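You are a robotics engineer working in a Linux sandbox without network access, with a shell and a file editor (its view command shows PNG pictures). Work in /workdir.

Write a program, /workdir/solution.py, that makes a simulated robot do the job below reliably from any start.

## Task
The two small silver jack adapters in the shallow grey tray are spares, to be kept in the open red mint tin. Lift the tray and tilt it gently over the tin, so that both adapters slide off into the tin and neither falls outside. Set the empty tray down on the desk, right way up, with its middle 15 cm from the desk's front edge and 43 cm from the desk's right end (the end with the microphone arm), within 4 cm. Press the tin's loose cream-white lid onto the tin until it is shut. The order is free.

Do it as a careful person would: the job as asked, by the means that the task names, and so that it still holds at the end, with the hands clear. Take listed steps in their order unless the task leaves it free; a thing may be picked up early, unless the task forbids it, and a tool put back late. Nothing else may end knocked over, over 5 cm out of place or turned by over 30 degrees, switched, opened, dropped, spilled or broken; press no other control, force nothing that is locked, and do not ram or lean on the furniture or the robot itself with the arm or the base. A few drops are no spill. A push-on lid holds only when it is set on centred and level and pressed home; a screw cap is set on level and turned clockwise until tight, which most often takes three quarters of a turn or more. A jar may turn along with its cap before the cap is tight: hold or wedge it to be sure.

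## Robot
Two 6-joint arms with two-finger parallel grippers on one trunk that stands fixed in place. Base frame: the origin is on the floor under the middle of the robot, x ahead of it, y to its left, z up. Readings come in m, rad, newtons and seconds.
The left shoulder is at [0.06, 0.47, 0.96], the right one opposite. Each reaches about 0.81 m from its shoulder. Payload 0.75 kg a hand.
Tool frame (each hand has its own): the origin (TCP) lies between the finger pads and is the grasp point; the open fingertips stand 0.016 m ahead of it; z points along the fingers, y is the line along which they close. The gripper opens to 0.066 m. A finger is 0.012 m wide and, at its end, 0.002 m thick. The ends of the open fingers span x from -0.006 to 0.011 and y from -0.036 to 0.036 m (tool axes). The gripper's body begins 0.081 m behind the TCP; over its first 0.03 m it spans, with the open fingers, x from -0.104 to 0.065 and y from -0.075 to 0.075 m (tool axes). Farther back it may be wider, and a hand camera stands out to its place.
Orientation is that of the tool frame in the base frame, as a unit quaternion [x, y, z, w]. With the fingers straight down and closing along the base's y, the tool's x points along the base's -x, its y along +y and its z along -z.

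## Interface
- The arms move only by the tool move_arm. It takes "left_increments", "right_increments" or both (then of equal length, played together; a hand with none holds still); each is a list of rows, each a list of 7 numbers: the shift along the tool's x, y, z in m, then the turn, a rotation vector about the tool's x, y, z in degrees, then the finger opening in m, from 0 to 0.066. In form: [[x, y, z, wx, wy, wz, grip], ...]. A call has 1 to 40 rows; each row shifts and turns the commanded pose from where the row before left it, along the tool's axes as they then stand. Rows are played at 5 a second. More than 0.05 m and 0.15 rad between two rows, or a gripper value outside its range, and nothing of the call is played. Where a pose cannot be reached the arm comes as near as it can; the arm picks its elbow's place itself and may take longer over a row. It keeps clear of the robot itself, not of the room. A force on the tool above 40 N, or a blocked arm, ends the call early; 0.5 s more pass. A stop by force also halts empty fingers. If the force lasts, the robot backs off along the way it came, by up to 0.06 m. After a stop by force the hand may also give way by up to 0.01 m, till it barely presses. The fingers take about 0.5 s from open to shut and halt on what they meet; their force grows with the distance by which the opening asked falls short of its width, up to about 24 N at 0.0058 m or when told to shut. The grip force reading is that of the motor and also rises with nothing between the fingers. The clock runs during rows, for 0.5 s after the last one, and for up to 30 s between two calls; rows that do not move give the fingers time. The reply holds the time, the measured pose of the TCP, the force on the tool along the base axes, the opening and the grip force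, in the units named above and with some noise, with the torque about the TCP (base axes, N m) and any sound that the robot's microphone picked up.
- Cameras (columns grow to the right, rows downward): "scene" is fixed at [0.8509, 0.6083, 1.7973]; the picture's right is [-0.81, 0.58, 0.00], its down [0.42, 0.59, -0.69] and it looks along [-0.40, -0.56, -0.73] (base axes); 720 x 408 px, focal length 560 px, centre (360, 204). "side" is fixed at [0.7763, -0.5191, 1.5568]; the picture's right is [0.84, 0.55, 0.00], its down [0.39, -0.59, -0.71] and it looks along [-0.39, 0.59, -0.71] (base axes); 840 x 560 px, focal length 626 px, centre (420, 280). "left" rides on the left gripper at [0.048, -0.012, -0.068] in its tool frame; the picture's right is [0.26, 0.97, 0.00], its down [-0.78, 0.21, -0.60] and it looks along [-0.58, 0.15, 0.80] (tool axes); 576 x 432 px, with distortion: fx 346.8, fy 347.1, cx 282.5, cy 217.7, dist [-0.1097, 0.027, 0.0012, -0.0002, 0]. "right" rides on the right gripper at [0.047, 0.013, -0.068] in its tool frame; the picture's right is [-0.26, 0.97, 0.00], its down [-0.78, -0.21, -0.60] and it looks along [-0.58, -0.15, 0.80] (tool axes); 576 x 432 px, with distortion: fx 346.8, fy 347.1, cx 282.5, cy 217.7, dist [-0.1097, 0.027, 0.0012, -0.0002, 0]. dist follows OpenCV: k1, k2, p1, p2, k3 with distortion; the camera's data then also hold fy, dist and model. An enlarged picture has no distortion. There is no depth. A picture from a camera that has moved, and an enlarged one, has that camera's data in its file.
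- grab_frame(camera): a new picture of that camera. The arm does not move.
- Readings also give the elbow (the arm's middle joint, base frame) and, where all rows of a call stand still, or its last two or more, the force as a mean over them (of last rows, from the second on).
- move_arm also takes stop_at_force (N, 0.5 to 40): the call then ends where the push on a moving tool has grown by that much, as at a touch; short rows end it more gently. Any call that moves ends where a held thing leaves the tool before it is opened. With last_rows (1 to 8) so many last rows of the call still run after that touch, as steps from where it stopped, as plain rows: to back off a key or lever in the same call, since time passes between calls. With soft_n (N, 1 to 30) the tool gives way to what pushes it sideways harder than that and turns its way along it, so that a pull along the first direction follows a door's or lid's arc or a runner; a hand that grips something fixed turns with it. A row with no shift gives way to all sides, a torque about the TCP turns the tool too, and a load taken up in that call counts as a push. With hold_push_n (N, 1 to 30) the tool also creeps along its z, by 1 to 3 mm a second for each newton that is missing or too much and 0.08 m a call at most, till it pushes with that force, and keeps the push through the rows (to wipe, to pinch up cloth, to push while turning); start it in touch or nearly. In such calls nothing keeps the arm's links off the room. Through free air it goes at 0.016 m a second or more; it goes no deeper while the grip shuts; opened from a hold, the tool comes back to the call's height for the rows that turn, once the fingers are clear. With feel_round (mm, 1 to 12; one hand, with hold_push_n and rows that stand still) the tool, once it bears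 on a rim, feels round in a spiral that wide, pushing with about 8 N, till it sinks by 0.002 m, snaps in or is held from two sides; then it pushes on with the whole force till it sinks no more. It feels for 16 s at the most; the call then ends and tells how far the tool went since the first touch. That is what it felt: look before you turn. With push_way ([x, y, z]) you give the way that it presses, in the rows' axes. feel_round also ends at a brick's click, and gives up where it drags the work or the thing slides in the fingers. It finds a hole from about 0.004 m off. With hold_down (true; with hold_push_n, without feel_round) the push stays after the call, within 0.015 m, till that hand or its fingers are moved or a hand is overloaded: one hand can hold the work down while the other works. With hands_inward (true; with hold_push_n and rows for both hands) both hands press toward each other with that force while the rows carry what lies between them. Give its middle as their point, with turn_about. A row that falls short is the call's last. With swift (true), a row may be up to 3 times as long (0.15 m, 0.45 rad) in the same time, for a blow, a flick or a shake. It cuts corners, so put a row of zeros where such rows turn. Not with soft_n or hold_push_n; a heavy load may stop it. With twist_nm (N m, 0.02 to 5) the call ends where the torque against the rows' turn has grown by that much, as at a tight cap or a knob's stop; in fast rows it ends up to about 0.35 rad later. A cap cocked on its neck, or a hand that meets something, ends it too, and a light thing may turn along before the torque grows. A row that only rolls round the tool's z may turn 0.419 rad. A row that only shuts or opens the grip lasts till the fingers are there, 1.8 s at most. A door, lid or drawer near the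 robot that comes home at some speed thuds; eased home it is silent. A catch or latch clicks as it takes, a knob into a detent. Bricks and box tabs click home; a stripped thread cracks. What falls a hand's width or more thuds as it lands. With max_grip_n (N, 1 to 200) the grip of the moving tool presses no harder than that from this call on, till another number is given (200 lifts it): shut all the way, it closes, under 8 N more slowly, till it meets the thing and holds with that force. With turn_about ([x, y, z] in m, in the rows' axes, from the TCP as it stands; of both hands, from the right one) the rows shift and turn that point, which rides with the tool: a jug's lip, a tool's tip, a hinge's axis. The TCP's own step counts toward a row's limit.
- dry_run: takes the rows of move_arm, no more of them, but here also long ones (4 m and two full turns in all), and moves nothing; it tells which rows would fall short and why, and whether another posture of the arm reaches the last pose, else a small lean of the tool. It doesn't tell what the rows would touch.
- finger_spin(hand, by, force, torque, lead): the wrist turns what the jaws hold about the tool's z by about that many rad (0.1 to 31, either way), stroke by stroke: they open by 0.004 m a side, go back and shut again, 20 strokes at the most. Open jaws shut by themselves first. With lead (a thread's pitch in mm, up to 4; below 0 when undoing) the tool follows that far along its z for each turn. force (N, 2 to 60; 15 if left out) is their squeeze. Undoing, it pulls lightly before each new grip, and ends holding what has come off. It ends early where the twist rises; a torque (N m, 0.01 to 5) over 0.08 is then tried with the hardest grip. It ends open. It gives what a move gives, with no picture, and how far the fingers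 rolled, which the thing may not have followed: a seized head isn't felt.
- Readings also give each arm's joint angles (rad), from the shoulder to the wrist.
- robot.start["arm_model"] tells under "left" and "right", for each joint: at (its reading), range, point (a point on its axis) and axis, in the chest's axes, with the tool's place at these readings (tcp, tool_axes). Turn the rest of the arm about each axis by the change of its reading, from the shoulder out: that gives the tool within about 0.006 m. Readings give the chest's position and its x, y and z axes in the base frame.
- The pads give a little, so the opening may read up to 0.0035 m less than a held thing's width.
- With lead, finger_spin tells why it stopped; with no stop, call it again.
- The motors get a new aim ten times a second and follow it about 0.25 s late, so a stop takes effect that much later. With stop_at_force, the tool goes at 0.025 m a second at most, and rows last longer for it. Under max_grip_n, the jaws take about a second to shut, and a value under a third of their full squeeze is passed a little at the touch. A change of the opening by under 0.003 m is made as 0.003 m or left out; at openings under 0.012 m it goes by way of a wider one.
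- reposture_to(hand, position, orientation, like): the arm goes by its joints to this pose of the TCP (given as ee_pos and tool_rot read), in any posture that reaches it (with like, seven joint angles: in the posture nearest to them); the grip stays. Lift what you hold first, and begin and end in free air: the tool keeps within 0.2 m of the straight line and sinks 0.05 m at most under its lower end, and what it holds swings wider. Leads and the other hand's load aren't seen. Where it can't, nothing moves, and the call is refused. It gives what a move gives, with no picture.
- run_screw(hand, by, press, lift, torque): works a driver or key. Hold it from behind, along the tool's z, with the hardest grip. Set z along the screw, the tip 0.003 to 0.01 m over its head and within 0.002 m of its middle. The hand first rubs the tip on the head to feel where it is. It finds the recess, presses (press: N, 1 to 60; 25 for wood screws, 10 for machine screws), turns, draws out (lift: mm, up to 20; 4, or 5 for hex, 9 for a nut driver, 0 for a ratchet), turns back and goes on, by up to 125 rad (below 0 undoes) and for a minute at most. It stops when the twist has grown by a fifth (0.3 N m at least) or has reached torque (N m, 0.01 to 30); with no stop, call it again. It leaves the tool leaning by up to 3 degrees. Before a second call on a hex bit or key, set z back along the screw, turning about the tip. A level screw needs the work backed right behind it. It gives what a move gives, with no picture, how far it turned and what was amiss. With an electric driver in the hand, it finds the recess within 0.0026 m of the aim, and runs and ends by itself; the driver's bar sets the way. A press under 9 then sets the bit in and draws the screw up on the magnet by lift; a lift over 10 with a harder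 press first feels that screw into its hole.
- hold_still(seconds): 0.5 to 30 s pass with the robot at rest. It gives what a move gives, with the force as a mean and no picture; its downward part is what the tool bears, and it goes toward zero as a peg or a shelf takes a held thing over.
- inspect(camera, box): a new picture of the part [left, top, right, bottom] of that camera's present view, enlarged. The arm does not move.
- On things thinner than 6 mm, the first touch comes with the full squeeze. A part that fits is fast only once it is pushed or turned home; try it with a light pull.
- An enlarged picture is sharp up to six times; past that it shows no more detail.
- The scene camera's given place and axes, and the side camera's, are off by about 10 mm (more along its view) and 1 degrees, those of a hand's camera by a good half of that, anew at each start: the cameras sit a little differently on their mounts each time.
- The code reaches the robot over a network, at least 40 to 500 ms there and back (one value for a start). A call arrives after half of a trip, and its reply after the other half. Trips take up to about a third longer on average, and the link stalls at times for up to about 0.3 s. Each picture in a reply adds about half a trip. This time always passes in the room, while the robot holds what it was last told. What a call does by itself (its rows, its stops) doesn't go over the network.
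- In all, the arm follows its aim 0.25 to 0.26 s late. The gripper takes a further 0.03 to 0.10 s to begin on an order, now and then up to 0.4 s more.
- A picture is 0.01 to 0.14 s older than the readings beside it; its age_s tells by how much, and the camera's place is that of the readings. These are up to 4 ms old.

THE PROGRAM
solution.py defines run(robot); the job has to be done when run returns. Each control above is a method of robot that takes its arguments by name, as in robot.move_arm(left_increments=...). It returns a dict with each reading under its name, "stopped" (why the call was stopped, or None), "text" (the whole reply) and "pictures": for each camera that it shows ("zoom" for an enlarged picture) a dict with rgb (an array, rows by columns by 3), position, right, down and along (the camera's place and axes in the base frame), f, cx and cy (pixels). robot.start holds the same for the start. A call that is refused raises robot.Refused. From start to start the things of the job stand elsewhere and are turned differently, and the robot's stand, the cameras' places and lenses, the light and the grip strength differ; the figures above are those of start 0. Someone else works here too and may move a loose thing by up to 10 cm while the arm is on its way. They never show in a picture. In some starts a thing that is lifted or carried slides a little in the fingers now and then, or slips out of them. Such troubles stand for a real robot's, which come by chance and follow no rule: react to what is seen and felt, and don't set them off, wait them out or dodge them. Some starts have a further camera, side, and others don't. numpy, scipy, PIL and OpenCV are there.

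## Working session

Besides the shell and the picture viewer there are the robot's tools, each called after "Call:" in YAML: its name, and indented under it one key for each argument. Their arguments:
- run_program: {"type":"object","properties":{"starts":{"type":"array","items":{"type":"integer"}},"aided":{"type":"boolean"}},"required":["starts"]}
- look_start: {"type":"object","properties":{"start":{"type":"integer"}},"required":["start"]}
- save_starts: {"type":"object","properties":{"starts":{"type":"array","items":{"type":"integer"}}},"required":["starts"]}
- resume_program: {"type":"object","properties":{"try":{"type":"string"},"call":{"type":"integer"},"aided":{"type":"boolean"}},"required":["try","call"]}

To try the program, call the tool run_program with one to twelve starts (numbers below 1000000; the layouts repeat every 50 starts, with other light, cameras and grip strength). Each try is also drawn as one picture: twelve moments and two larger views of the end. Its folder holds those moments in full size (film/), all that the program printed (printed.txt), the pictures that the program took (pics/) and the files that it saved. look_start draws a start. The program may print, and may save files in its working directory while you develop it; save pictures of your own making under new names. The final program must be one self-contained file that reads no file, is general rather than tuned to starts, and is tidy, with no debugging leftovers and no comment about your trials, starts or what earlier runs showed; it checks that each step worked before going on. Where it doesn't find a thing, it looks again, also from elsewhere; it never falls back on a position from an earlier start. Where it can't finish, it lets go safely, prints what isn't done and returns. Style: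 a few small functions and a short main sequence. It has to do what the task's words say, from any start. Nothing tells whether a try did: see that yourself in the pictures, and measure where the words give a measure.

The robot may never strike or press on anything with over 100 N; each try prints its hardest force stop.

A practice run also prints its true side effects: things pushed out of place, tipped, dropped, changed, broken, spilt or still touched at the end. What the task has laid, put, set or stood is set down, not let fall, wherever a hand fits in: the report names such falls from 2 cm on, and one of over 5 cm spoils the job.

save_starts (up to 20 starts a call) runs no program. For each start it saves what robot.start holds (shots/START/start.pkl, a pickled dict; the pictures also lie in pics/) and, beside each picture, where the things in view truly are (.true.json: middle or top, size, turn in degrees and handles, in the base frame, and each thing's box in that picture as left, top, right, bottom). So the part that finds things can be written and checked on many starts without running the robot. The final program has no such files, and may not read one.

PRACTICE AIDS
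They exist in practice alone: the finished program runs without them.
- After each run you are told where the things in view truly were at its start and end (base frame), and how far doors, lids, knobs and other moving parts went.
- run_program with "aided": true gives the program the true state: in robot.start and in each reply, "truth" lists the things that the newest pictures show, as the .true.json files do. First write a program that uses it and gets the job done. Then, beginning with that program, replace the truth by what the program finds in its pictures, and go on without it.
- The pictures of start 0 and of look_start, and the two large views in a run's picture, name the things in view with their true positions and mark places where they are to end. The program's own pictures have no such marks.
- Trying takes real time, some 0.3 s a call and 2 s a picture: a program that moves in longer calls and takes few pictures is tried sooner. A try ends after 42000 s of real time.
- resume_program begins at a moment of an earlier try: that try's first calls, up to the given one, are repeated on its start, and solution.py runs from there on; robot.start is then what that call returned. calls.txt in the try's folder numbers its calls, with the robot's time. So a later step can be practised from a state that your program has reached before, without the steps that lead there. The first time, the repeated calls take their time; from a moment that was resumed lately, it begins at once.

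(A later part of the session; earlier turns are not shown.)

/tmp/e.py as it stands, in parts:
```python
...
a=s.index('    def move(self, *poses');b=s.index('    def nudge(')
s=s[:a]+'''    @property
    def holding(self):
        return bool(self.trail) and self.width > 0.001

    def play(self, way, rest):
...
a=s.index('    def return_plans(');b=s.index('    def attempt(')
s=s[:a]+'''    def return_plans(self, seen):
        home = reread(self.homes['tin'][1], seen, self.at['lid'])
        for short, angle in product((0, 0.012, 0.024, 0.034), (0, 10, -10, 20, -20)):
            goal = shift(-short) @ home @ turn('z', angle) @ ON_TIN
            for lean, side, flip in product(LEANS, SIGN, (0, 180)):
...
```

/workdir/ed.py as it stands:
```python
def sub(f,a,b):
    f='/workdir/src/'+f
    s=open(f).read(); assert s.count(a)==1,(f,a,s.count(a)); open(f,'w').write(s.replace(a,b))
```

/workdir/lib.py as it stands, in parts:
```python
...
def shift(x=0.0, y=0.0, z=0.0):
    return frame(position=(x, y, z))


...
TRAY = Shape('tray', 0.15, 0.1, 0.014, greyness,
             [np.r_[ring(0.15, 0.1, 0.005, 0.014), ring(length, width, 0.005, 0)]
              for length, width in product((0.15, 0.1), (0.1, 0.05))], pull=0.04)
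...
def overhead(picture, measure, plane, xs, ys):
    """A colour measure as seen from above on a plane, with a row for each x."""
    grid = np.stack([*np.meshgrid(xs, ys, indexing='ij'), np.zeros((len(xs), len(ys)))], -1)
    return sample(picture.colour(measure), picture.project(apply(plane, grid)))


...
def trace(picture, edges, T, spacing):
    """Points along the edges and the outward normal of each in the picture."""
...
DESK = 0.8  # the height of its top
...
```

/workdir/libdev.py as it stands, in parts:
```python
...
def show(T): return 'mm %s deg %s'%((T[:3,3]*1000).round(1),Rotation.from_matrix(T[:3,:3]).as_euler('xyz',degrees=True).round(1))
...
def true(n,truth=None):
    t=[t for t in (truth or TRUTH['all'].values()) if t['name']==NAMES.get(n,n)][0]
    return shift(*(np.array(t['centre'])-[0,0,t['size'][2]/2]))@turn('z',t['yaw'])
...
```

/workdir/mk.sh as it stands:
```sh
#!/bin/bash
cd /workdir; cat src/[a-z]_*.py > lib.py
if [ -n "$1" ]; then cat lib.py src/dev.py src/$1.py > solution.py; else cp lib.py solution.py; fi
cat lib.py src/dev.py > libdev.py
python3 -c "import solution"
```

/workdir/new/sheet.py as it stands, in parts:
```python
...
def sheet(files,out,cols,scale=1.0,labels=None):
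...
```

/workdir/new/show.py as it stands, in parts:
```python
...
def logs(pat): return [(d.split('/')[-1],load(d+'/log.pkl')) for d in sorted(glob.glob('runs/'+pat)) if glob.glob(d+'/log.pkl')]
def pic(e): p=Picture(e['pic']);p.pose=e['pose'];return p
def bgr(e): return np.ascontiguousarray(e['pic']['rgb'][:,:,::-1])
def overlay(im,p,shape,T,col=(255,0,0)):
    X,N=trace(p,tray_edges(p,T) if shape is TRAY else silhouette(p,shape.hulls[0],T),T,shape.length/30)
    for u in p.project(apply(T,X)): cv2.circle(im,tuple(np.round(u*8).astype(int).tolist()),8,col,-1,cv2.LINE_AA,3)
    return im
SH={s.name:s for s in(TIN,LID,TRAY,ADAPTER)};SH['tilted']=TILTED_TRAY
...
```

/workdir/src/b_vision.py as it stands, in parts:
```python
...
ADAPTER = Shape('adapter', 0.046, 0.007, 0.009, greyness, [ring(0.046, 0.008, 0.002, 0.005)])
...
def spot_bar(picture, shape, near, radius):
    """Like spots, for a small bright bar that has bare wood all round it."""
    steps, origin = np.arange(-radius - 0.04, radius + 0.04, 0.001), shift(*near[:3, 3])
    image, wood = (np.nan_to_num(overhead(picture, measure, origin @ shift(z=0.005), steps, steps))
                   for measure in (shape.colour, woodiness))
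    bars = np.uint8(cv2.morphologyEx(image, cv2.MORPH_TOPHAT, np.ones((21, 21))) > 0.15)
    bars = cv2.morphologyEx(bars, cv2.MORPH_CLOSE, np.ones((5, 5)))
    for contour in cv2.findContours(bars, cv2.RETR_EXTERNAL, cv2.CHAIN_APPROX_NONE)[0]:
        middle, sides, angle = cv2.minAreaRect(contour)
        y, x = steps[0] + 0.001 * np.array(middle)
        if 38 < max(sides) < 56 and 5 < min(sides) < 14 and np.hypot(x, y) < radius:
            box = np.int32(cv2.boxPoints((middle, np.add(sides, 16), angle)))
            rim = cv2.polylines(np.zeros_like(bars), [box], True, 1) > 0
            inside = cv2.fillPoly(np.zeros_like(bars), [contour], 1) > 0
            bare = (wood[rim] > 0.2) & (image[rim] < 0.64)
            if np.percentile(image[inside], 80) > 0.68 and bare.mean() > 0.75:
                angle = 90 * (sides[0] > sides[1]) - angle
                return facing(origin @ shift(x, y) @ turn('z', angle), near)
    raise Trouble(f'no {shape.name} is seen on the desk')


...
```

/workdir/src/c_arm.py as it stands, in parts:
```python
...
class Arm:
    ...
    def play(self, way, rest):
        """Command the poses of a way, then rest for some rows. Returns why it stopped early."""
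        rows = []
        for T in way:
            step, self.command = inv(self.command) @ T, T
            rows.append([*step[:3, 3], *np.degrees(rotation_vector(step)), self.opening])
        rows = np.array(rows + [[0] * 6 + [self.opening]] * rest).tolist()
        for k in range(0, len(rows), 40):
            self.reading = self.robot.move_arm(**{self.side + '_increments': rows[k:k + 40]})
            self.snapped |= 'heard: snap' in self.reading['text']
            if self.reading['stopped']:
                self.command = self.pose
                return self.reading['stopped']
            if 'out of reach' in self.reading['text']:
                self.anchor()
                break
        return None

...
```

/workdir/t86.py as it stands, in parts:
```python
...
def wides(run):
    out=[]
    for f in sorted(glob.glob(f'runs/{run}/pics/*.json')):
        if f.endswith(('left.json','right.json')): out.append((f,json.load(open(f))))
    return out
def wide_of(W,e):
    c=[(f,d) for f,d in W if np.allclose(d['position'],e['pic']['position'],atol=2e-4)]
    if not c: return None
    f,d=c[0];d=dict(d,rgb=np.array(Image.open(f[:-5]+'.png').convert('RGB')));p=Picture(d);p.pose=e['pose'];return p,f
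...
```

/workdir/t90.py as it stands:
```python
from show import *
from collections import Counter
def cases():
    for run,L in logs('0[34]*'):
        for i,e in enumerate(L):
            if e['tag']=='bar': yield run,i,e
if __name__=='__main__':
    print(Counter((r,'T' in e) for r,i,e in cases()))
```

```bash
cd /workdir; cat > e1.py <<'E'
from ed import sub
sub('c_arm.py',"""'heard: snap' in self.reading['text']""","""'snap' in self.reading['text'].partition('heard:')[2]""")
E
python3 e1.py; ./mk.sh log; cat > t91.py <<'E'
from t90 import *
def hue(r,g,b): return np.log((g+10)/(r+10))
def blue(r,g,b): return np.log((b+10)/(r+10))
C=list(cases());ims=[];lab=[]
sel=[c for c in C if c[0]=='045_start26' and c[1] in(68,71,72,81,84,85,87)]+[c for c in C if c[0]=='043_start8' and 'T' in c[2]][:3]
for run,i,e in sel:
    ad=[np.array(x['centre']) for x in e['last'] if x['name']=='jack adapter' and x['centre'][2]<.806]
    if not ad: print(run,i,'no truth');ad=[np.array([.35,-.02,.8])]
    p=pic(e);st=np.arange(-.07,.07,.001);O=shift(*ad[-1][:2],.805)
    rgb=np.dstack([overhead(p,lambda *c,k=k:c[k],O,st,st) for k in(2,1,0)]);rgb=np.nan_to_num(rgb)
    g=np.nan_to_num(overhead(p,greyness,O,st,st));th=cv2.morphologyEx(g,cv2.MORPH_TOPHAT,np.ones((21,21)))
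    h=np.nan_to_num(overhead(p,hue,O,st,st));u=np.uint8(np.clip(h*100+200,0,255));d=np.abs(u.astype(float)-cv2.medianBlur(u,31))/100
    row=np.vstack([rgb]+[np.dstack([np.clip(x,0,1)*255]*3) for x in(th/.3,d/.3)]).astype(np.uint8)
    ims.append(row);lab.append(str(i))
cv2.imwrite('v/a.png',np.hstack(ims))
E
python3 t91.py
```

```text
(no output)
```

View /workdir/v/a.png

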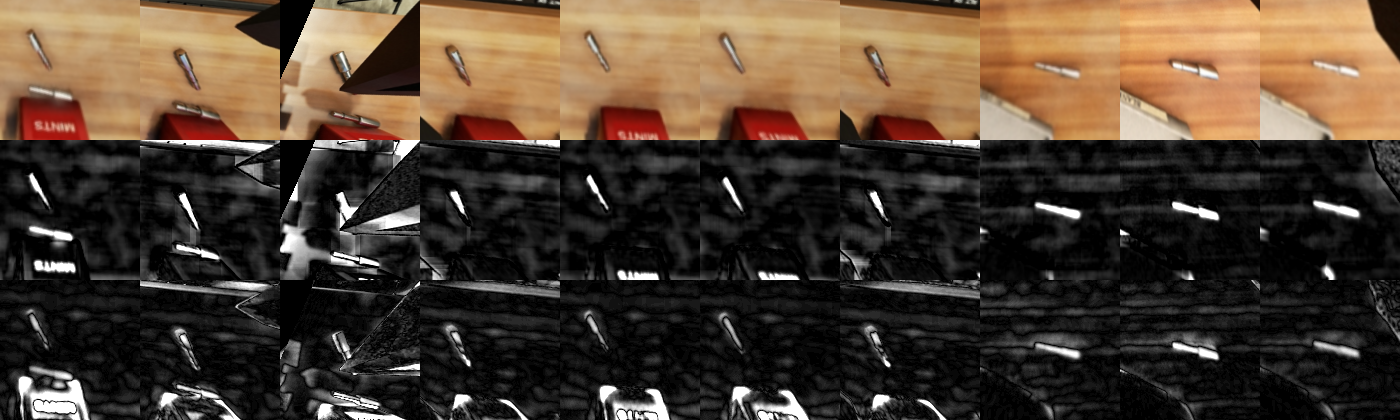

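```bash
cd /workdir; sed -i 's/if 38 < max(sides) < 56 and 5 < min(sides) < 14/if 27 < max(sides) < 56 and 5 < min(sides) < 14/' src/b_vision.py; ./mk.sh log; cat > t91.py <<'E'
from t90 import *
K=Counter()
for run,i,e in cases():
    ad=[np.array(x['centre']) for x in e['last'] if x['name']=='jack adapter' and x['centre'][2]<.806]
    near=true('tray',list(e['truth'].values()))@shift(0,0,0);near=shift(.42,-.12,.8)
    try: T=spot_bar(pic(e),ADAPTER,near,.3);ok=any(norm(T[:2,3]-a[:2])<.06 for a in ad);r='hit' if ok else 'FALSE'
    except Trouble: r='miss' if ad else 'none'
    K[run,r]+=1
    if r=='FALSE': print(run,i,show(T))
print(sorted(K.items()))
E
python3 t91.py
```

```text
[(('041_start8', 'hit'), 2), (('041_start8', 'miss'), 1), (('041_start8', 'none'), 24), (('043_start8', 'hit'), 4), (('043_start8', 'miss'), 2), (('043_start8', 'none'), 18), (('044_start10', 'none'), 6), (('044_start11', 'none'), 6), (('044_start14', 'none'), 6), (('044_start16', 'none'), 6), (('044_start17', 'none'), 6), (('044_start19', 'none'), 6), (('044_start4', 'none'), 6), (('045_start21', 'none'), 6), (('045_start26', 'hit'), 75), (('045_start26', 'miss'), 28)]
```

Call:
run_program:
  starts: [26,24,22,23,11,4,27,30]
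  aided: true

```text
start 26: the program ran to its end; ended at 597 s after 359 calls; force stops 0; side effects: none; picture: runs/046_start26/film.png
truly, at the start (base frame, m): badge blank tray middle [0.45, -0.13, 0.807], turned -90.0 degrees; mint tin middle [0.365, 0.042, 0.835], turned -153.0 degrees; jack adapter middle [0.45, -0.146, 0.809], turned -90.0 degrees; jack adapter middle [0.459, -0.121, 0.809], turned -90.0 degrees; studio desk top [0.47, 0.04, 0.8], turned -90.0 degrees; microphone boom middle [0.472, -0.286, 1.223], turned to 45.0 degrees (shut -5.0, open 45.0); mint tin lid middle [0.45, 0.15, 0.806], turned -90.0 degrees; headphones middle [0.471, 0.394, 0.842], turned -70.0 degrees
truly, at the end (base frame, m): badge blank tray middle [0.448, -0.271, 0.807], turned -113.0 degrees; mint tin middle [0.357, 0.042, 0.835], turned -156.0 degrees; jack adapter middle [0.351, 0.041, 0.808], turned 34.0 degrees; jack adapter middle [0.345, 0.054, 0.808], turned 25.0 degrees; studio desk top [0.47, 0.04, 0.8], turned -90.0 degrees; headphones middle [0.471, 0.394, 0.842], turned -70.0 degrees; mint tin lid middle [0.357, 0.042, 0.876], turned -151.0 degrees; microphone arm middle [0.344, -0.579, 0.965], turned to -20.0 degrees (shut -20.0, open 80.0); microphone boom middle [0.472, -0.286, 1.223], turned to 45.0 degrees (shut -5.0, open 45.0); right arrow key middle [0.317, -0.041, 0.678], slid to -0.0 (shut 0.0, open 0.002); down arrow key middle [0.317, -0.022, 0.678], slid to -0.0 (shut 0.0, open 0.002); up arrow key middle [0.337, -0.022, 0.678], slid to -0.0 (shut 0.0, open 0.002); headphone lead middle [0.446, 0.573, 0.808]; left arrow key middle [0.317, -0.002, 0.678], slid to -0.0 (shut 0.0, open 0.002); computer keyboard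 middle [0.359, 0.12, 0.667], turned -90.0 degrees; gate pedal footswitch middle [0.616, -0.142, 0.847], slid to -0.0 (shut 0.0, open 0.004)
truly, parts that move: microphone boom turns from -5 (shut) to 45 (open) degrees: 45 at the start, 45 to 45 on the way, 45 at the end; microphone arm turns from -20 (shut) to 80 (open) degrees: -20 at the start, -20 to -20 on the way, -20 at the end; right arrow key slides from 0 (shut) to 2 (open) mm: -0 at the start, -0 to -0 on the way, -0 at the end; down arrow key slides from 0 (shut) to 2 (open) mm: -0 at the start, -0 to -0 on the way, -0 at the end; function key slides from 0 (shut) to 2 (open) mm: -0 at the start, -0 to -0 on the way, -0 at the end; v key slides from 0 (shut) to 2 (open) mm: -0 at the start, -0 to -0 on the way, -0 at the end; c key slides from 0 (shut) to 2 (open) mm: -0 at the start, -0 to -0 on the way, -0 at the end; left alt key slides from 0 (shut) to 2 (open) mm: -0 at the start, -0 to -0 on the way, -0 at the end
The job is done.

start 24: the program ran to its end; ended at 703 s after 724 calls; force stops 0; side effects: none; picture: runs/046_start24/film.png
truly, at the start (base frame, m): badge blank tray middle [0.45, -0.13, 0.807], turned -90.0 degrees; mint tin middle [0.517, 0.072, 0.835], turned 12.0 degrees; jack adapter middle [0.45, -0.146, 0.809], turned -90.0 degrees; jack adapter middle [0.459, -0.121, 0.809], turned -90.0 degrees; studio desk top [0.47, 0.04, 0.8], turned -90.0 degrees; microphone boom middle [0.472, -0.286, 1.223], turned to 45.0 degrees (shut -5.0, open 45.0); mint tin lid middle [0.45, 0.15, 0.806], turned -90.0 degrees; headphones middle [0.471, 0.395, 0.842], turned -70.0 degrees; space bar middle [0.317, 0.16, 0.678], slid to -0.0 (shut 0.0, open 0.002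)
truly, at the end (base frame, m): badge blank tray middle [0.425, -0.253, 0.807], turned -119.0 degrees; mint tin middle [0.581, 0.005, 0.835], turned 24.0 degrees; jack adapter middle [0.587, 0.009, 0.808], turned 49.0 degrees; jack adapter middle [0.57, 0.017, 0.808], turned 28.0 degrees; studio desk top [0.47, 0.04, 0.8], turned -90.0 degrees; headphones middle [0.471, 0.395, 0.842], turned -70.0 degrees; left control key middle [0.317, 0.286, 0.678], slid to -0.0 (shut 0.0, open 0.002); left alt key middle [0.317, 0.257, 0.678], slid to -0.0 (shut 0.0, open 0.002); function key middle [0.317, 0.232, 0.678], slid to -0.0 (shut 0.0, open 0.002); microphone boom middle [0.472, -0.286, 1.223], turned to 45.0 degrees (shut -5.0, open 45.0); left shift key middle [0.341, 0.285, 0.678], slid to -0.0 (shut 0.0, open 0.002); z key middle [0.341, 0.26, 0.678], slid to -0.0 (shut 0.0, open 0.002); x key middle [0.341, 0.24, 0.678], slid to -0.0 (shut 0.0, open 0.002); c key middle [0.341, 0.221, 0.678], slid to -0.0 (shut 0.0, open 0.002); v key middle [0.341, 0.201, 0.678], slid to -0.0 (shut 0.0, open 0.002); b key middle [0.341, 0.182, 0.678], slid to -0.0 (shut 0.0, open 0.002)
truly, parts that move: microphone boom turns from -5 (shut) to 45 (open) degrees: 45 at the start, 45 to 45 on the way, 45 at the end; space bar slides from 0 (shut) to 2 (open) mm: -0 at the start, -0 to -0 on the way, -0 at the end; microphone arm turns from -20 (shut) to 80 (open) degrees: -20 at the start, -20 to -20 on the way, -20 at the end; left arrow key slides from 0 (shut) to 2 (open) mm: -0 at the start, -0 to -0 on the way, -0 at the end; right arrow key slides from 0 (shut) to 2 (open) mm: -0 at the start, -0 to -0 on the way, -0 at the end; down arrow key slides from 0 (shut) to 2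 (open) mm: -0 at the start, -0 to -0 on the way, -0 at the end; function key slides from 0 (shut) to 2 (open) mm: -0 at the start, -0 to -0 on the way, -0 at the end; v key slides from 0 (shut) to 2 (open) mm: -0 at the start, -0 to -0 on the way, -0 at the end
Trouble: the tin is not seen where it should be.
Trouble: the lid is not found.
Trouble: the lid is not found.
Trouble: the lid is not found.
Trouble: the lid is not found.
Trouble: the lid is not found.
Trouble: the lid is not found.
Trouble: the lid is not found.
Trouble: the lid is not found.
Trouble: the lid is not found.
Trouble: the lid is not found.
Not done: putting the tin back.

start 22: the program ran to its end; ended at 519 s after 359 calls; force stops 0; side effects: none; picture: runs/046_start22/film.png
truly, at the start (base frame, m): badge blank tray middle [0.4, -0.13, 0.807], turned -90.0 degrees; mint tin middle [0.494, 0.075, 0.835], turned -135.0 degrees; jack adapter middle [0.4, -0.146, 0.809], turned -90.0 degrees; jack adapter middle [0.409, -0.121, 0.809], turned -90.0 degrees; studio desk top [0.42, 0.04, 0.8], turned -90.0 degrees; microphone boom middle [0.422, -0.286, 1.223], turned to 45.0 degrees (shut -5.0, open 45.0); mint tin lid middle [0.4, 0.15, 0.806], turned -90.0 degrees; gate pedal footswitch middle [0.566, -0.142, 0.847], slid to -0.0 (shut 0.0, open 0.004); preamp power switch middle [0.632, -0.239, 0.911], turned to 38.0 degrees (shut 0.0, open 38.0); preamp phantom switch middle [0.632, -0.285, 0.902], turned to -0.0 degrees (shut 0.0, open 38.0); headphones middle [0.421, 0.395, 0.842], turned -70.0 degrees; chorus pedal footswitch middle [0.596, -0.067, 0.847], slid to -0.0 (shut 0.0, open 0.004); preamp pad switch middle [0.632, -0.329, 0.902], turned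 to -0.0 degrees (shut 0.0, open 38.0); gate pedal middle [0.6, -0.145, 0.82], turned -95.0 degrees; gate pedal depth knob middle [0.633, -0.163, 0.848], turned to 108.0 degrees (shut 0.0, open 270.0); gate pedal level knob middle [0.635, -0.133, 0.848], turned to 108.0 degrees (shut 0.0, open 270.0)
truly, at the end (base frame, m): badge blank tray middle [0.398, -0.261, 0.807], turned -112.0 degrees; mint tin middle [0.495, 0.078, 0.835], turned -135.0 degrees; jack adapter middle [0.48, 0.086, 0.808], turned 45.0 degrees; jack adapter middle [0.49, 0.078, 0.808], turned -136.0 degrees; studio desk top [0.42, 0.04, 0.8], turned -90.0 degrees; headphones middle [0.421, 0.395, 0.842], turned -70.0 degrees; microphone arm middle [0.295, -0.579, 0.965], turned to -20.0 degrees (shut -20.0, open 80.0); microphone boom middle [0.422, -0.286, 1.223], turned to 45.0 degrees (shut -5.0, open 45.0); mint tin lid middle [0.495, 0.078, 0.876], turned -136.0 degrees; headphone lead middle [0.395, 0.573, 0.808]; right arrow key middle [0.267, -0.041, 0.678], slid to -0.0 (shut 0.0, open 0.002); gate pedal footswitch middle [0.566, -0.142, 0.847], slid to -0.0 (shut 0.0, open 0.004); down arrow key middle [0.267, -0.022, 0.678], slid to -0.0 (shut 0.0, open 0.002); computer keyboard middle [0.309, 0.12, 0.667], turned -90.0 degrees; preamp phantom switch middle [0.632, -0.285, 0.902], turned to -0.0 degrees (shut 0.0, open 38.0); preamp pad switch middle [0.632, -0.329, 0.902], turned to -0.0 degrees (shut 0.0, open 38.0)
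truly, parts that move: microphone boom turns from -5 (shut) to 45 (open) degrees: 45 at the start, 45 to 45 on the way, 45 at the end; gate pedal footswitch slides from 0 (shut) to 4 (open) mm: -0 at the start, -0 to -0 on the way, -0 at the end; preamp power switch turns from 0 (shut) to 38 (open) degrees: 38 at the start, 38 to 38 on the way, 38 at the end; preamp phantom switch turns from 0 (shut) to 38 (open) degrees: -0 at the start, -0 to -0 on the way, -0 at the end; chorus pedal footswitch slides from 0 (shut) to 4 (open) mm: -0 at the start, -0 to -0 on the way, -0 at the end; preamp pad switch turns from 0 (shut) to 38 (open) degrees: -0 at the start, -0 to -0 on the way, -0 at the end; gate pedal depth knob turns from 0 (shut) to 270 (open) degrees: 108 at the start, 108 to 108 on the way, 108 at the end; gate pedal level knob turns from 0 (shut) to 270 (open) degrees: 108 at the start, 108 to 108 on the way, 108 at the end
The job is done.

start 23: the program ran to its end; ended at 513 s after 361 calls; force stops 0; side effects: none; picture: runs/046_start23/film.png
truly, at the start (base frame, m): badge blank tray middle [0.45, -0.13, 0.807], turned -90.0 degrees; mint tin middle [0.533, 0.118, 0.835], turned 74.0 degrees; jack adapter middle [0.45, -0.146, 0.809], turned -90.0 degrees; jack adapter middle [0.459, -0.121, 0.809], turned -90.0 degrees; studio desk top [0.47, 0.04, 0.8], turned -90.0 degrees; microphone boom middle [0.472, -0.286, 1.223], turned to 45.0 degrees (shut -5.0, open 45.0); mint tin lid middle [0.45, 0.15, 0.806], turned -90.0 degrees; headphones middle [0.471, 0.395, 0.842], turned -70.0 degrees
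truly, at the end (base frame, m): badge blank tray middle [0.439, -0.247, 0.807], turned -111.0 degrees; mint tin middle [0.548, 0.12, 0.835], turned 84.0 degrees; jack adapter middle [0.548, 0.127, 0.808], turned 113.0 degrees; jack adapter middle [0.541, 0.116, 0.808], turned 111.0 degrees; studio desk top [0.47, 0.04, 0.8], turned -90.0 degrees; headphones middle [0.471, 0.395, 0.842], turned -70.0 degrees; microphone arm middle [0.345, -0.579, 0.965], turned to -20.0 degrees (shut -20.0, open 80.0); left control key middle [0.317, 0.286, 0.678], slid to -0.0 (shut 0.0, open 0.002); left alt key middle [0.317, 0.257, 0.678], slid to -0.0 (shut 0.0, open 0.002); microphone boom middle [0.472, -0.286, 1.223], turned to 45.0 degrees (shut -5.0, open 45.0); function key middle [0.317, 0.232, 0.678], slid to -0.0 (shut 0.0, open 0.002); v key middle [0.341, 0.201, 0.678], slid to -0.0 (shut 0.0, open 0.002); b key middle [0.341, 0.182, 0.678], slid to -0.0 (shut 0.0, open 0.002); computer mouse middle [0.39, -0.43, 0.679], turned -98.0 degrees; space bar middle [0.317, 0.16, 0.678], slid to -0.0 (shut 0.0, open 0.002); n key middle [0.341, 0.162, 0.678], slid to -0.0 (shut 0.0, open 0.002)
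truly, parts that move: microphone boom turns from -5 (shut) to 45 (open) degrees: 45 at the start, 45 to 45 on the way, 45 at the end; microphone arm turns from -20 (shut) to 80 (open) degrees: -20 at the start, -20 to -20 on the way, -20 at the end; function key slides from 0 (shut) to 2 (open) mm: -0 at the start, -0 to -0 on the way, -0 at the end; v key slides from 0 (shut) to 2 (open) mm: -0 at the start, -0 to -0 on the way, -0 at the end; c key slides from 0 (shut) to 2 (open) mm: -0 at the start, -0 to -0 on the way, -0 at the end; space bar slides from 0 (shut) to 2 (open) mm: -0 at the start, -0 to -0 on the way, -0 at the end; left alt key slides from 0 (shut) to 2 (open) mm: -0 at the start, -0 to -0 on the way, -0 at the end; b key slides from 0 (shut) to 2 (open) mm: -0 at the start, -0 to -0 on the way, -0 at the end
Trouble: the adapters are not both seen in the tin.
Not done: seeing both adapters in the tin.

start 11: the program ran to its end; ended at 478 s after 388 calls; force stops 0; side effects: none; picture: runs/046_start11/film.png
truly, at the start (base frame, m): badge blank tray middle [0.45, -0.13, 0.807], turned -90.0 degrees; mint tin middle [0.356, 0.04, 0.835], turned 73.0 degrees; jack adapter middle [0.45, -0.146, 0.809], turned -90.0 degrees; jack adapter middle [0.459, -0.121, 0.809], turned -90.0 degrees; studio desk top [0.47, 0.04, 0.8], turned -90.0 degrees; microphone boom middle [0.472, -0.286, 1.223], turned to 45.0 degrees (shut -5.0, open 45.0); mint tin lid middle [0.45, 0.15, 0.806], turned -90.0 degrees; gate pedal footswitch middle [0.616, -0.142, 0.847], slid to -0.0 (shut 0.0, open 0.004)
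truly, at the end (base frame, m): badge blank tray middle [0.437, -0.234, 0.807], turned -109.0 degrees; mint tin middle [0.375, -0.021, 0.835], turned 66.0 degrees; jack adapter middle [0.36, -0.022, 0.808], turned 68.0 degrees; jack adapter middle [0.38, -0.03, 0.808], turned 86.0 degrees; studio desk top [0.47, 0.04, 0.8], turned -90.0 degrees; headphones middle [0.471, 0.394, 0.842], turned -70.0 degrees; mint tin lid middle [0.375, -0.021, 0.876], turned -113.0 degrees; microphone arm middle [0.344, -0.579, 0.965], turned to -20.0 degrees (shut -20.0, open 80.0); microphone boom middle [0.472, -0.286, 1.223], turned to 45.0 degrees (shut -5.0, open 45.0); computer mouse middle [0.39, -0.43, 0.679], turned -98.0 degrees; headphone lead middle [0.446, 0.573, 0.808]; computer keyboard middle [0.359, 0.12, 0.667], turned -90.0 degrees; gate pedal footswitch middle [0.616, -0.142, 0.847], slid to -0.0 (shut 0.0, open 0.004); vocal microphone lead middle [0.498, -0.608, 0.824]
truly, parts that move: microphone boom turns from -5 (shut) to 45 (open) degrees: 45 at the start, 45 to 45 on the way, 45 at the end; gate pedal footswitch slides from 0 (shut) to 4 (open) mm: -0 at the start, -0 to -0 on the way, -0 at the end; microphone arm turns from -20 (shut) to 80 (open) degrees: -20 at the start, -20 to -20 on the way, -20 at the end; function key slides from 0 (shut) to 2 (open) mm: -0 at the start, -0 to -0 on the way, -0 at the end; space bar slides from 0 (shut) to 2 (open) mm: -0 at the start, -0 to -0 on the way, -0 at the end; c key slides from 0 (shut) to 2 (open) mm: -0 at the start, -0 to -0 on the way, -0 at the end; left alt key slides from 0 (shut) to 2 (open) mm: -0 at the start, -0 to -0 on the way, -0 at the end; right alt key slides from 0 (shut) to 2 (open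) mm: -0 at the start, -0 to -0 on the way, -0 at the end
Trouble: the tin is not seen where it should be.
Trouble: the adapters are not both seen in the tin.
The job is done.

start 4: the program ran to its end; ended at 475 s after 408 calls; force stops 1, the hardest at 40 N; side effects: none; picture: runs/046_start4/film.png
truly, at the start (base frame, m): badge blank tray middle [0.4, -0.18, 0.807], turned -90.0 degrees; mint tin middle [0.514, 0.035, 0.835], turned 129.0 degrees; jack adapter middle [0.4, -0.196, 0.809], turned -90.0 degrees; jack adapter middle [0.409, -0.171, 0.809], turned -90.0 degrees; studio desk top [0.42, -0.01, 0.8], turned -90.0 degrees; microphone boom middle [0.422, -0.336, 1.223], turned to 45.0 degrees (shut -5.0, open 45.0); mint tin lid middle [0.4, 0.1, 0.806], turned -90.0 degrees; headphones middle [0.421, 0.345, 0.842], turned -70.0 degrees; gate pedal footswitch middle [0.566, -0.192, 0.847], slid to -0.0 (shut 0.0, open 0.004); pick box lid middle [0.62, -0.035, 0.849], turned -78.0 degrees; chorus pedal footswitch middle [0.596, -0.117, 0.847], slid to -0.0 (shut 0.0, open 0.004)
truly, at the end (base frame, m): badge blank tray middle [0.38, -0.295, 0.807], turned -116.0 degrees; mint tin middle [0.527, 0.029, 0.835], turned 128.0 degrees; jack adapter middle [0.525, 0.026, 0.808], turned 128.0 degrees; jack adapter middle [0.516, 0.02, 0.808], turned 125.0 degrees; studio desk top [0.42, -0.01, 0.8], turned -90.0 degrees; headphones middle [0.421, 0.345, 0.842], turned -70.0 degrees; microphone boom middle [0.422, -0.336, 1.223], turned to 45.0 degrees (shut -5.0, open 45.0); headphone lead middle [0.395, 0.523, 0.808]; right arrow key middle [0.267, -0.091, 0.678], slid to -0.0 (shut 0.0, open 0.002); microphone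 arm middle [0.295, -0.629, 0.965], turned to -20.0 degrees (shut -20.0, open 80.0); down arrow key middle [0.267, -0.072, 0.678], slid to -0.0 (shut 0.0, open 0.002); left arrow key middle [0.267, -0.052, 0.678], slid to -0.0 (shut 0.0, open 0.002); gate pedal footswitch middle [0.566, -0.192, 0.847], slid to -0.0 (shut 0.0, open 0.004); space bar middle [0.267, 0.11, 0.678], slid to -0.0 (shut 0.0, open 0.002); right control key middle [0.267, 0.004, 0.678], slid to -0.0 (shut 0.0, open 0.002); mint tin lid middle [0.527, 0.029, 0.876], turned -56.0 degrees
truly, parts that move: microphone boom turns from -5 (shut) to 45 (open) degrees: 45 at the start, 45 to 45 on the way, 45 at the end; gate pedal footswitch slides from 0 (shut) to 4 (open) mm: -0 at the start, -0 to -0 on the way, -0 at the end; chorus pedal footswitch slides from 0 (shut) to 4 (open) mm: -0 at the start, -0 to -0 on the way, -0 at the end; right arrow key slides from 0 (shut) to 2 (open) mm: -0 at the start, -0 to -0 on the way, -0 at the end; down arrow key slides from 0 (shut) to 2 (open) mm: -0 at the start, -0 to -0 on the way, -0 at the end; left arrow key slides from 0 (shut) to 2 (open) mm: -0 at the start, -0 to -0 on the way, -0 at the end; monitor controller mono switch turns from 0 (shut) to 38 (open) degrees: -0 at the start, -0 to -0 on the way, -0 at the end; monitor controller mute switch turns from 0 (shut) to 38 (open) degrees: -0 at the start, -0 to -0 on the way, -0 at the end
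Trouble: the lid is not heard to snap home.
The job is done.

start 27: the program ran to its end; ended at 476 s after 335 calls; force stops 0; side effects: none; picture: runs/046_start27/film.png
truly, at the start (base frame, m): badge blank tray middle [0.45, -0.13, 0.807], turned -90.0 degrees; mint tin middle [0.532, 0.067, 0.835], turned 98.0 degrees; jack adapter middle [0.45, -0.146, 0.809], turned -90.0 degrees; jack adapter middle [0.459, -0.121, 0.809], turned -90.0 degrees; studio desk top [0.47, 0.04, 0.8], turned -90.0 degrees; microphone boom middle [0.472, -0.286, 1.223], turned to 45.0 degrees (shut -5.0, open 45.0); mint tin lid middle [0.45, 0.15, 0.806], turned -90.0 degrees; gate pedal footswitch middle [0.616, -0.142, 0.847], slid to -0.0 (shut 0.0, open 0.004); headphones middle [0.471, 0.395, 0.842], turned -70.0 degrees
truly, at the end (base frame, m): badge blank tray middle [0.437, -0.231, 0.807], turned -110.0 degrees; mint tin middle [0.535, 0.072, 0.835], turned 98.0 degrees; jack adapter middle [0.551, 0.074, 0.808], turned 96.0 degrees; jack adapter middle [0.535, 0.075, 0.808], turned 83.0 degrees; studio desk top [0.47, 0.04, 0.8], turned -90.0 degrees; headphones middle [0.471, 0.395, 0.842], turned -70.0 degrees; microphone arm middle [0.345, -0.579, 0.965], turned to -20.0 degrees (shut -20.0, open 80.0); microphone boom middle [0.472, -0.286, 1.223], turned to 45.0 degrees (shut -5.0, open 45.0); computer mouse middle [0.39, -0.43, 0.679], turned -98.0 degrees; right arrow key middle [0.317, -0.041, 0.678], slid to -0.0 (shut 0.0, open 0.002); mint tin lid middle [0.536, 0.069, 0.876], turned -81.0 degrees; headphone lead middle [0.445, 0.573, 0.808]; down arrow key middle [0.317, -0.022, 0.678], slid to -0.0 (shut 0.0, open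 0.002); computer keyboard middle [0.359, 0.12, 0.667], turned -90.0 degrees; left arrow key middle [0.317, -0.002, 0.678], slid to -0.0 (shut 0.0, open 0.002); gate pedal footswitch middle [0.616, -0.142, 0.847], slid to -0.0 (shut 0.0, open 0.004)
truly, parts that move: microphone boom turns from -5 (shut) to 45 (open) degrees: 45 at the start, 45 to 45 on the way, 45 at the end; gate pedal footswitch slides from 0 (shut) to 4 (open) mm: -0 at the start, -0 to -0 on the way, -0 at the end; microphone arm turns from -20 (shut) to 80 (open) degrees: -20 at the start, -20 to -20 on the way, -20 at the end; function key slides from 0 (shut) to 2 (open) mm: -0 at the start, -0 to -0 on the way, -0 at the end; space bar slides from 0 (shut) to 2 (open) mm: -0 at the start, -0 to -0 on the way, -0 at the end; left alt key slides from 0 (shut) to 2 (open) mm: -0 at the start, -0 to -0 on the way, -0 at the end; right alt key slides from 0 (shut) to 2 (open) mm: -0 at the start, -0 to -0 on the way, -0 at the end; right control key slides from 0 (shut) to 2 (open) mm: -0 at the start, -0 to -0 on the way, -0 at the end
The job is done.

start 30: the program ran to its end; ended at 524 s after 315 calls; force stops 0; side effects: none; picture: runs/046_start30/film.png
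truly, at the start (base frame, m): badge blank tray middle [0.4, -0.13, 0.807], turned -90.0 degrees; mint tin middle [0.47, 0.031, 0.835], turned -11.0 degrees; jack adapter middle [0.4, -0.146, 0.809], turned -90.0 degrees; jack adapter middle [0.409, -0.121, 0.809], turned -90.0 degrees; studio desk top [0.42, 0.04, 0.8], turned -90.0 degrees; microphone boom middle [0.422, -0.286, 1.223], turned to 45.0 degrees (shut -5.0, open 45.0); mint tin lid middle [0.4, 0.15, 0.806], turned -90.0 degrees; gate pedal footswitch middle [0.566, -0.142, 0.847], slid to -0.0 (shut 0.0, open 0.004); headphones middle [0.421, 0.394, 0.842], turned -70.0 degrees; chorus pedal footswitch middle [0.596, -0.067, 0.847], slid to -0.0 (shut 0.0, open 0.004); preamp power switch middle [0.632, -0.24, 0.911], turned to 38.0 degrees (shut 0.0, open 38.0)
truly, at the end (base frame, m): badge blank tray middle [0.394, -0.251, 0.807], turned -114.0 degrees; mint tin middle [0.474, 0.023, 0.835], turned -11.0 degrees; jack adapter middle [0.478, 0.026, 0.808], turned 168.0 degrees; jack adapter middle [0.481, 0.036, 0.808], turned 169.0 degrees; studio desk top [0.42, 0.04, 0.8], turned -90.0 degrees; headphones middle [0.421, 0.394, 0.842], turned -70.0 degrees; microphone arm middle [0.294, -0.579, 0.965], turned to -20.0 degrees (shut -20.0, open 80.0); microphone boom middle [0.422, -0.286, 1.223], turned to 45.0 degrees (shut -5.0, open 45.0); headphone lead middle [0.396, 0.573, 0.808]; right arrow key middle [0.267, -0.041, 0.678], slid to -0.0 (shut 0.0, open 0.002); mint tin lid middle [0.474, 0.023, 0.876], turned -11.0 degrees; down arrow key middle [0.267, -0.022, 0.678], slid to -0.0 (shut 0.0, open 0.002); gate pedal footswitch middle [0.566, -0.142, 0.847], slid to -0.0 (shut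 0.0, open 0.004); computer keyboard middle [0.309, 0.12, 0.667], turned -90.0 degrees; right alt key middle [0.267, 0.084, 0.678], slid to -0.0 (shut 0.0, open 0.002); left arrow key middle [0.267, -0.002, 0.678], slid to -0.0 (shut 0.0, open 0.002)
truly, parts that move: microphone boom turns from -5 (shut) to 45 (open) degrees: 45 at the start, 45 to 45 on the way, 45 at the end; gate pedal footswitch slides from 0 (shut) to 4 (open) mm: -0 at the start, -0 to -0 on the way, -0 at the end; chorus pedal footswitch slides from 0 (shut) to 4 (open) mm: -0 at the start, -0 to -0 on the way, -0 at the end; preamp power switch turns from 0 (shut) to 38 (open) degrees: 38 at the start, 38 to 38 on the way, 38 at the end; microphone arm turns from -20 (shut) to 80 (open) degrees: -20 at the start, -20 to -20 on the way, -20 at the end; monitor controller mono switch turns from 0 (shut) to 38 (open) degrees: -0 at the start, -0 to -0 on the way, -0 at the end; function key slides from 0 (shut) to 2 (open) mm: -0 at the start, -0 to -0 on the way, -0 at the end; left alt key slides from 0 (shut) to 2 (open) mm: -0 at the start, -0 to -0 on the way, -0 at the end
The job is done.
```

```bash
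cd /workdir; ls runs/046_start24; cat > brief.sh <<'E'
#!/bin/bash
# brief.sh run [from] [to] [pattern]
awk -v a=${2:-0} -v b=${3:-99999} '$1>=a && $1<=b' runs/$1/trace.txt | grep -E "${4:-took|TROUBLE|STOP|STEP|red_|rings|DESK|TRAY|MIC|LIDON|SOUND}" | cut -c1-140
E
chmod +x brief.sh; ./brief.sh 046_start24 0 470;  ./brief.sh 046_start24 380 440 'lid' | head -30
```

```text
calls.txt
film
film.png
log.pkl
moves.txt
pics
printed.txt
solution.py
trace.txt
13 DESK (28, 0.27, 0.65) tray rel 162,546,0/0,0,90 true 160,550
17 TRAY miss False true 160,550
23 DESK (30, 0.25, 0.65) tray rel 158,548,0/0,0,90 true 160,550
33 ==== STEP survey True [('tin', '517,72,800', 12), ('lid', '450,150,800', -90)]
38 TRAY miss 111,43,0/0,0,29 true 160,550
52 took tray right lean 20 to 445,-250,800/0,0,65
69 TRAY miss 4,9,0/0,0,-0 true 146,437
76 take TROUBLE the tin is not seen where it should be
82 TRAY miss 4,8,0/0,0,-0 true 146,437
96 took tin left lean 40 to 430,-0,800/0,0,85
138 took tray right lean 25 to 469,-6,947/-65,0,85
222 TRAY miss 3,25,0/0,0,3 true 131,444
228 #51 rings 7
229 ==== STEP fill_tin True [('tin', '419,-4,800', 85), ('lid', '450,150,800', -90)]
233 TRAY miss 4,25,0/0,0,3 true 131,444
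248 took tray right lean 20 to 445,-250,800/0,0,65
266 TRAY miss -11,13,0/0,0,1 true 135,427
266 ==== STEP place_tray True [('tin', '419,-4,800', 85), ('lid', '450,150,800', -90)]
286 took lid left lean 20 to 425,-3,895/0,0,-94
311 SOUND heard: snap
315 LIDON -2,1,70/0,0,-1
335 ==== STEP shut_tin True [('tin', '418,-1,800', 85), ('lid', '417,-4,870', -96)]
349 took lid right lean 40 to 581,6,870/0,0,24
382 #80 search lid 0.28 724,20,804/-1,4,79 G -11,5,4 E 146,16,-66/56
383 #81 search lid 0.50 448,-187,815/-1,2,153 G -11,14,15 E -130,-192,-55/-50
384 #82 search lid 0.11 834,93,781/2,-2,134 G 27,-7,-19 E 256,88,-89/-69
387 #83 search lid 0.78 573,18,867/0,0,25 G -19,-26,-3 E -5,13,-3/2
388 #84 search lid 0.16 385,-142,852/0,1,135 G 18,-18,-18 E -193,-146,-18/-68
389 #85 search lid 0.19 545,22,887/0,-0,64 G -2,10,17 E -33,17,17/41
392 #86 search lid 0.65 719,29,812/-0,-0,103 G -22,-2,12 E 141,23,-58/80
393 #87 search lid 0.10 675,28,828/-1,-0,166 G 3,18,28 E 97,23,-42/-37
394 #88 search lid 0.08 817,132,791/0,-0,150 G 16,11,-9 E 239,127,-79/-53
397 #89 search lid 0.68 399,-169,848/-0,3,152 G 14,-10,-22 E -180,-174,-22/-51
398 #90 search lid 0.32 605,24,868/7,-3,178 G 7,-5,-2 E 27,20,-2/-25
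399 #91 search lid 0.09 209,-2,849/-0,-1,44 G 7,5,-21 E -369,-7,-21/21
403 #92 examine lid 0.12 558,21,887/1,-1,53 G -14,12,17 E -20,16,17/30
404 #93 examine lid 0.57 623,30,860/-1,3,11 G 9,-15,-10 E 45,25,-10/-12
405 #94 examine lid 0.07 523,84,839/-0,1,84 G 11,-8,-31 E -55,79,-31/61
408 #95 search lid 0.49 737,26,802/1,7,89 G -1,-2,2 E 159,22,-68/66
409 #96 search lid 0.10 699,-5,786/2,-1,155 G 18,-3,-14 E 121,-10,-84/-48
410 #97 search lid 0.13 838,111,783/2,-3,140 G 34,-4,-17 E 261,106,-87/-63
413 #98 search lid 0.50 596,36,870/7,-0,179 G -2,1,-0 E 18,32,-0/-24
414 #99 search lid 0.70 346,-121,904/-0,-0,152 G -27,32,34 E -232,-126,34/-51
415 #100 search lid 0.10 212,4,844/1,2,50 G 16,-14,-26 E -365,-1,-26/27
418 #101 search lid 0.48 755,8,792/4,5,94 G 20,-7,-8 E 177,4,-78/71
419 #102 search lid 0.11 472,-220,792/-0,-1,85 G 10,-14,-8 E -106,-225,-78/62
420 #103 search lid 0.11 839,89,781/2,-4,139 G 29,-11,-19 E 261,83,-89/-64
423 #104 search lid 0.78 573,18,867/0,0,25 G -19,-26,-3 E -5,13,-3/2
424 #105 search lid 0.18 378,-133,859/1,1,135 G 11,-10,-11 E -200,-138,-11/-68
425 #106 search lid 0.20 544,23,887/0,-0,64 G -3,11,17 E -34,18,17/41
428 #107 search lid 0.65 719,28,811/-0,-0,103 G -19,1,11 E 141,23,-59/80
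429 #108 search lid 0.10 669,27,832/0,-0,167 G 0,18,32 E 91,22,-38/-36
430 #109 search lid 0.09 829,135,784/-1,-1,150 G 28,14,-16 E 251,130,-86/-53
```

```bash
cd /workdir; ./brief.sh 046_start24 335 381 '.' ; cat > wide.py <<'E'
from t86 import *
run=sys.argv[1];L=logs(run)[0][1];W=wides(run);ims=[];lab=[]
for i in sys.argv[2].split(','):
    e=L[int(i.rstrip('w'))]
    if i.endswith('w'): p,f=wide_of(W,e);im=cv2.imread(f[:-5]+'.png')
    else:
        im=bgr(e);p=pic(e)
    if 'T' in e: overlay(im,p,SH[e['shape']],e['T'])
    ims.append(im);lab.append(f"{i} {e['tag']} {e.get('seen',0):.2f}")
sheet(ims,'v/a.png',int(sys.argv[3]),float(sys.argv[4]),lab)
E
python3 wide.py 046_start24 77w,77,78,83w,83,93 3 0.8
```

```text
335 ==== STEP shut_tin True [('tin', '418,-1,800', 85), ('lid', '417,-4,870', -96)]
338 #68 examine lid 0.98 419,-1,864/0,-0,85 G 5,-5,-6 E 2,3,-6/1
342 #69 examine lid 0.99 421,-6,859/-3,3,87 G 11,4,-11 E 4,-2,-11/3
344 #70 take lid 0.96 414,-1,856/-3,2,88 G -8,5,-3 E -3,3,-14/4
349 grip right 0.051
349 took lid right lean 40 to 581,6,870/0,0,24
359 touch right -0,0,7 7
367 #71 examine lid 0.24 563,13,882/3,-2,176 G -17,2,12 E -14,8,12/-27
368 #72 examine lid 0.05 508,88,853/0,0,96 G -4,-4,-17 E -70,83,-17/73
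369 #73 examine lid 0.17 483,-32,887/1,1,-3 G 28,5,17 E -95,-37,17/-26
372 #74 search lid 0.50 751,26,794/-1,7,89 G 14,-1,-6 E 173,22,-76/66
373 #75 search lid 0.10 664,-1,806/2,-0,166 G -14,2,6 E 86,-6,-64/-37
374 #76 search lid 0.11 805,122,794/-0,-0,135 G 1,7,-6 E 227,117,-76/-68
377 #77 search lid 0.50 597,36,870/7,-0,179 G -2,0,-0 E 19,31,-0/-24
378 #78 search lid 0.69 351,-126,899/-0,1,153 G -22,28,29 E -227,-131,29/-50
379 #79 search lid 0.09 215,4,837/0,1,46 G 18,-11,-33 E -363,-1,-33/23
```

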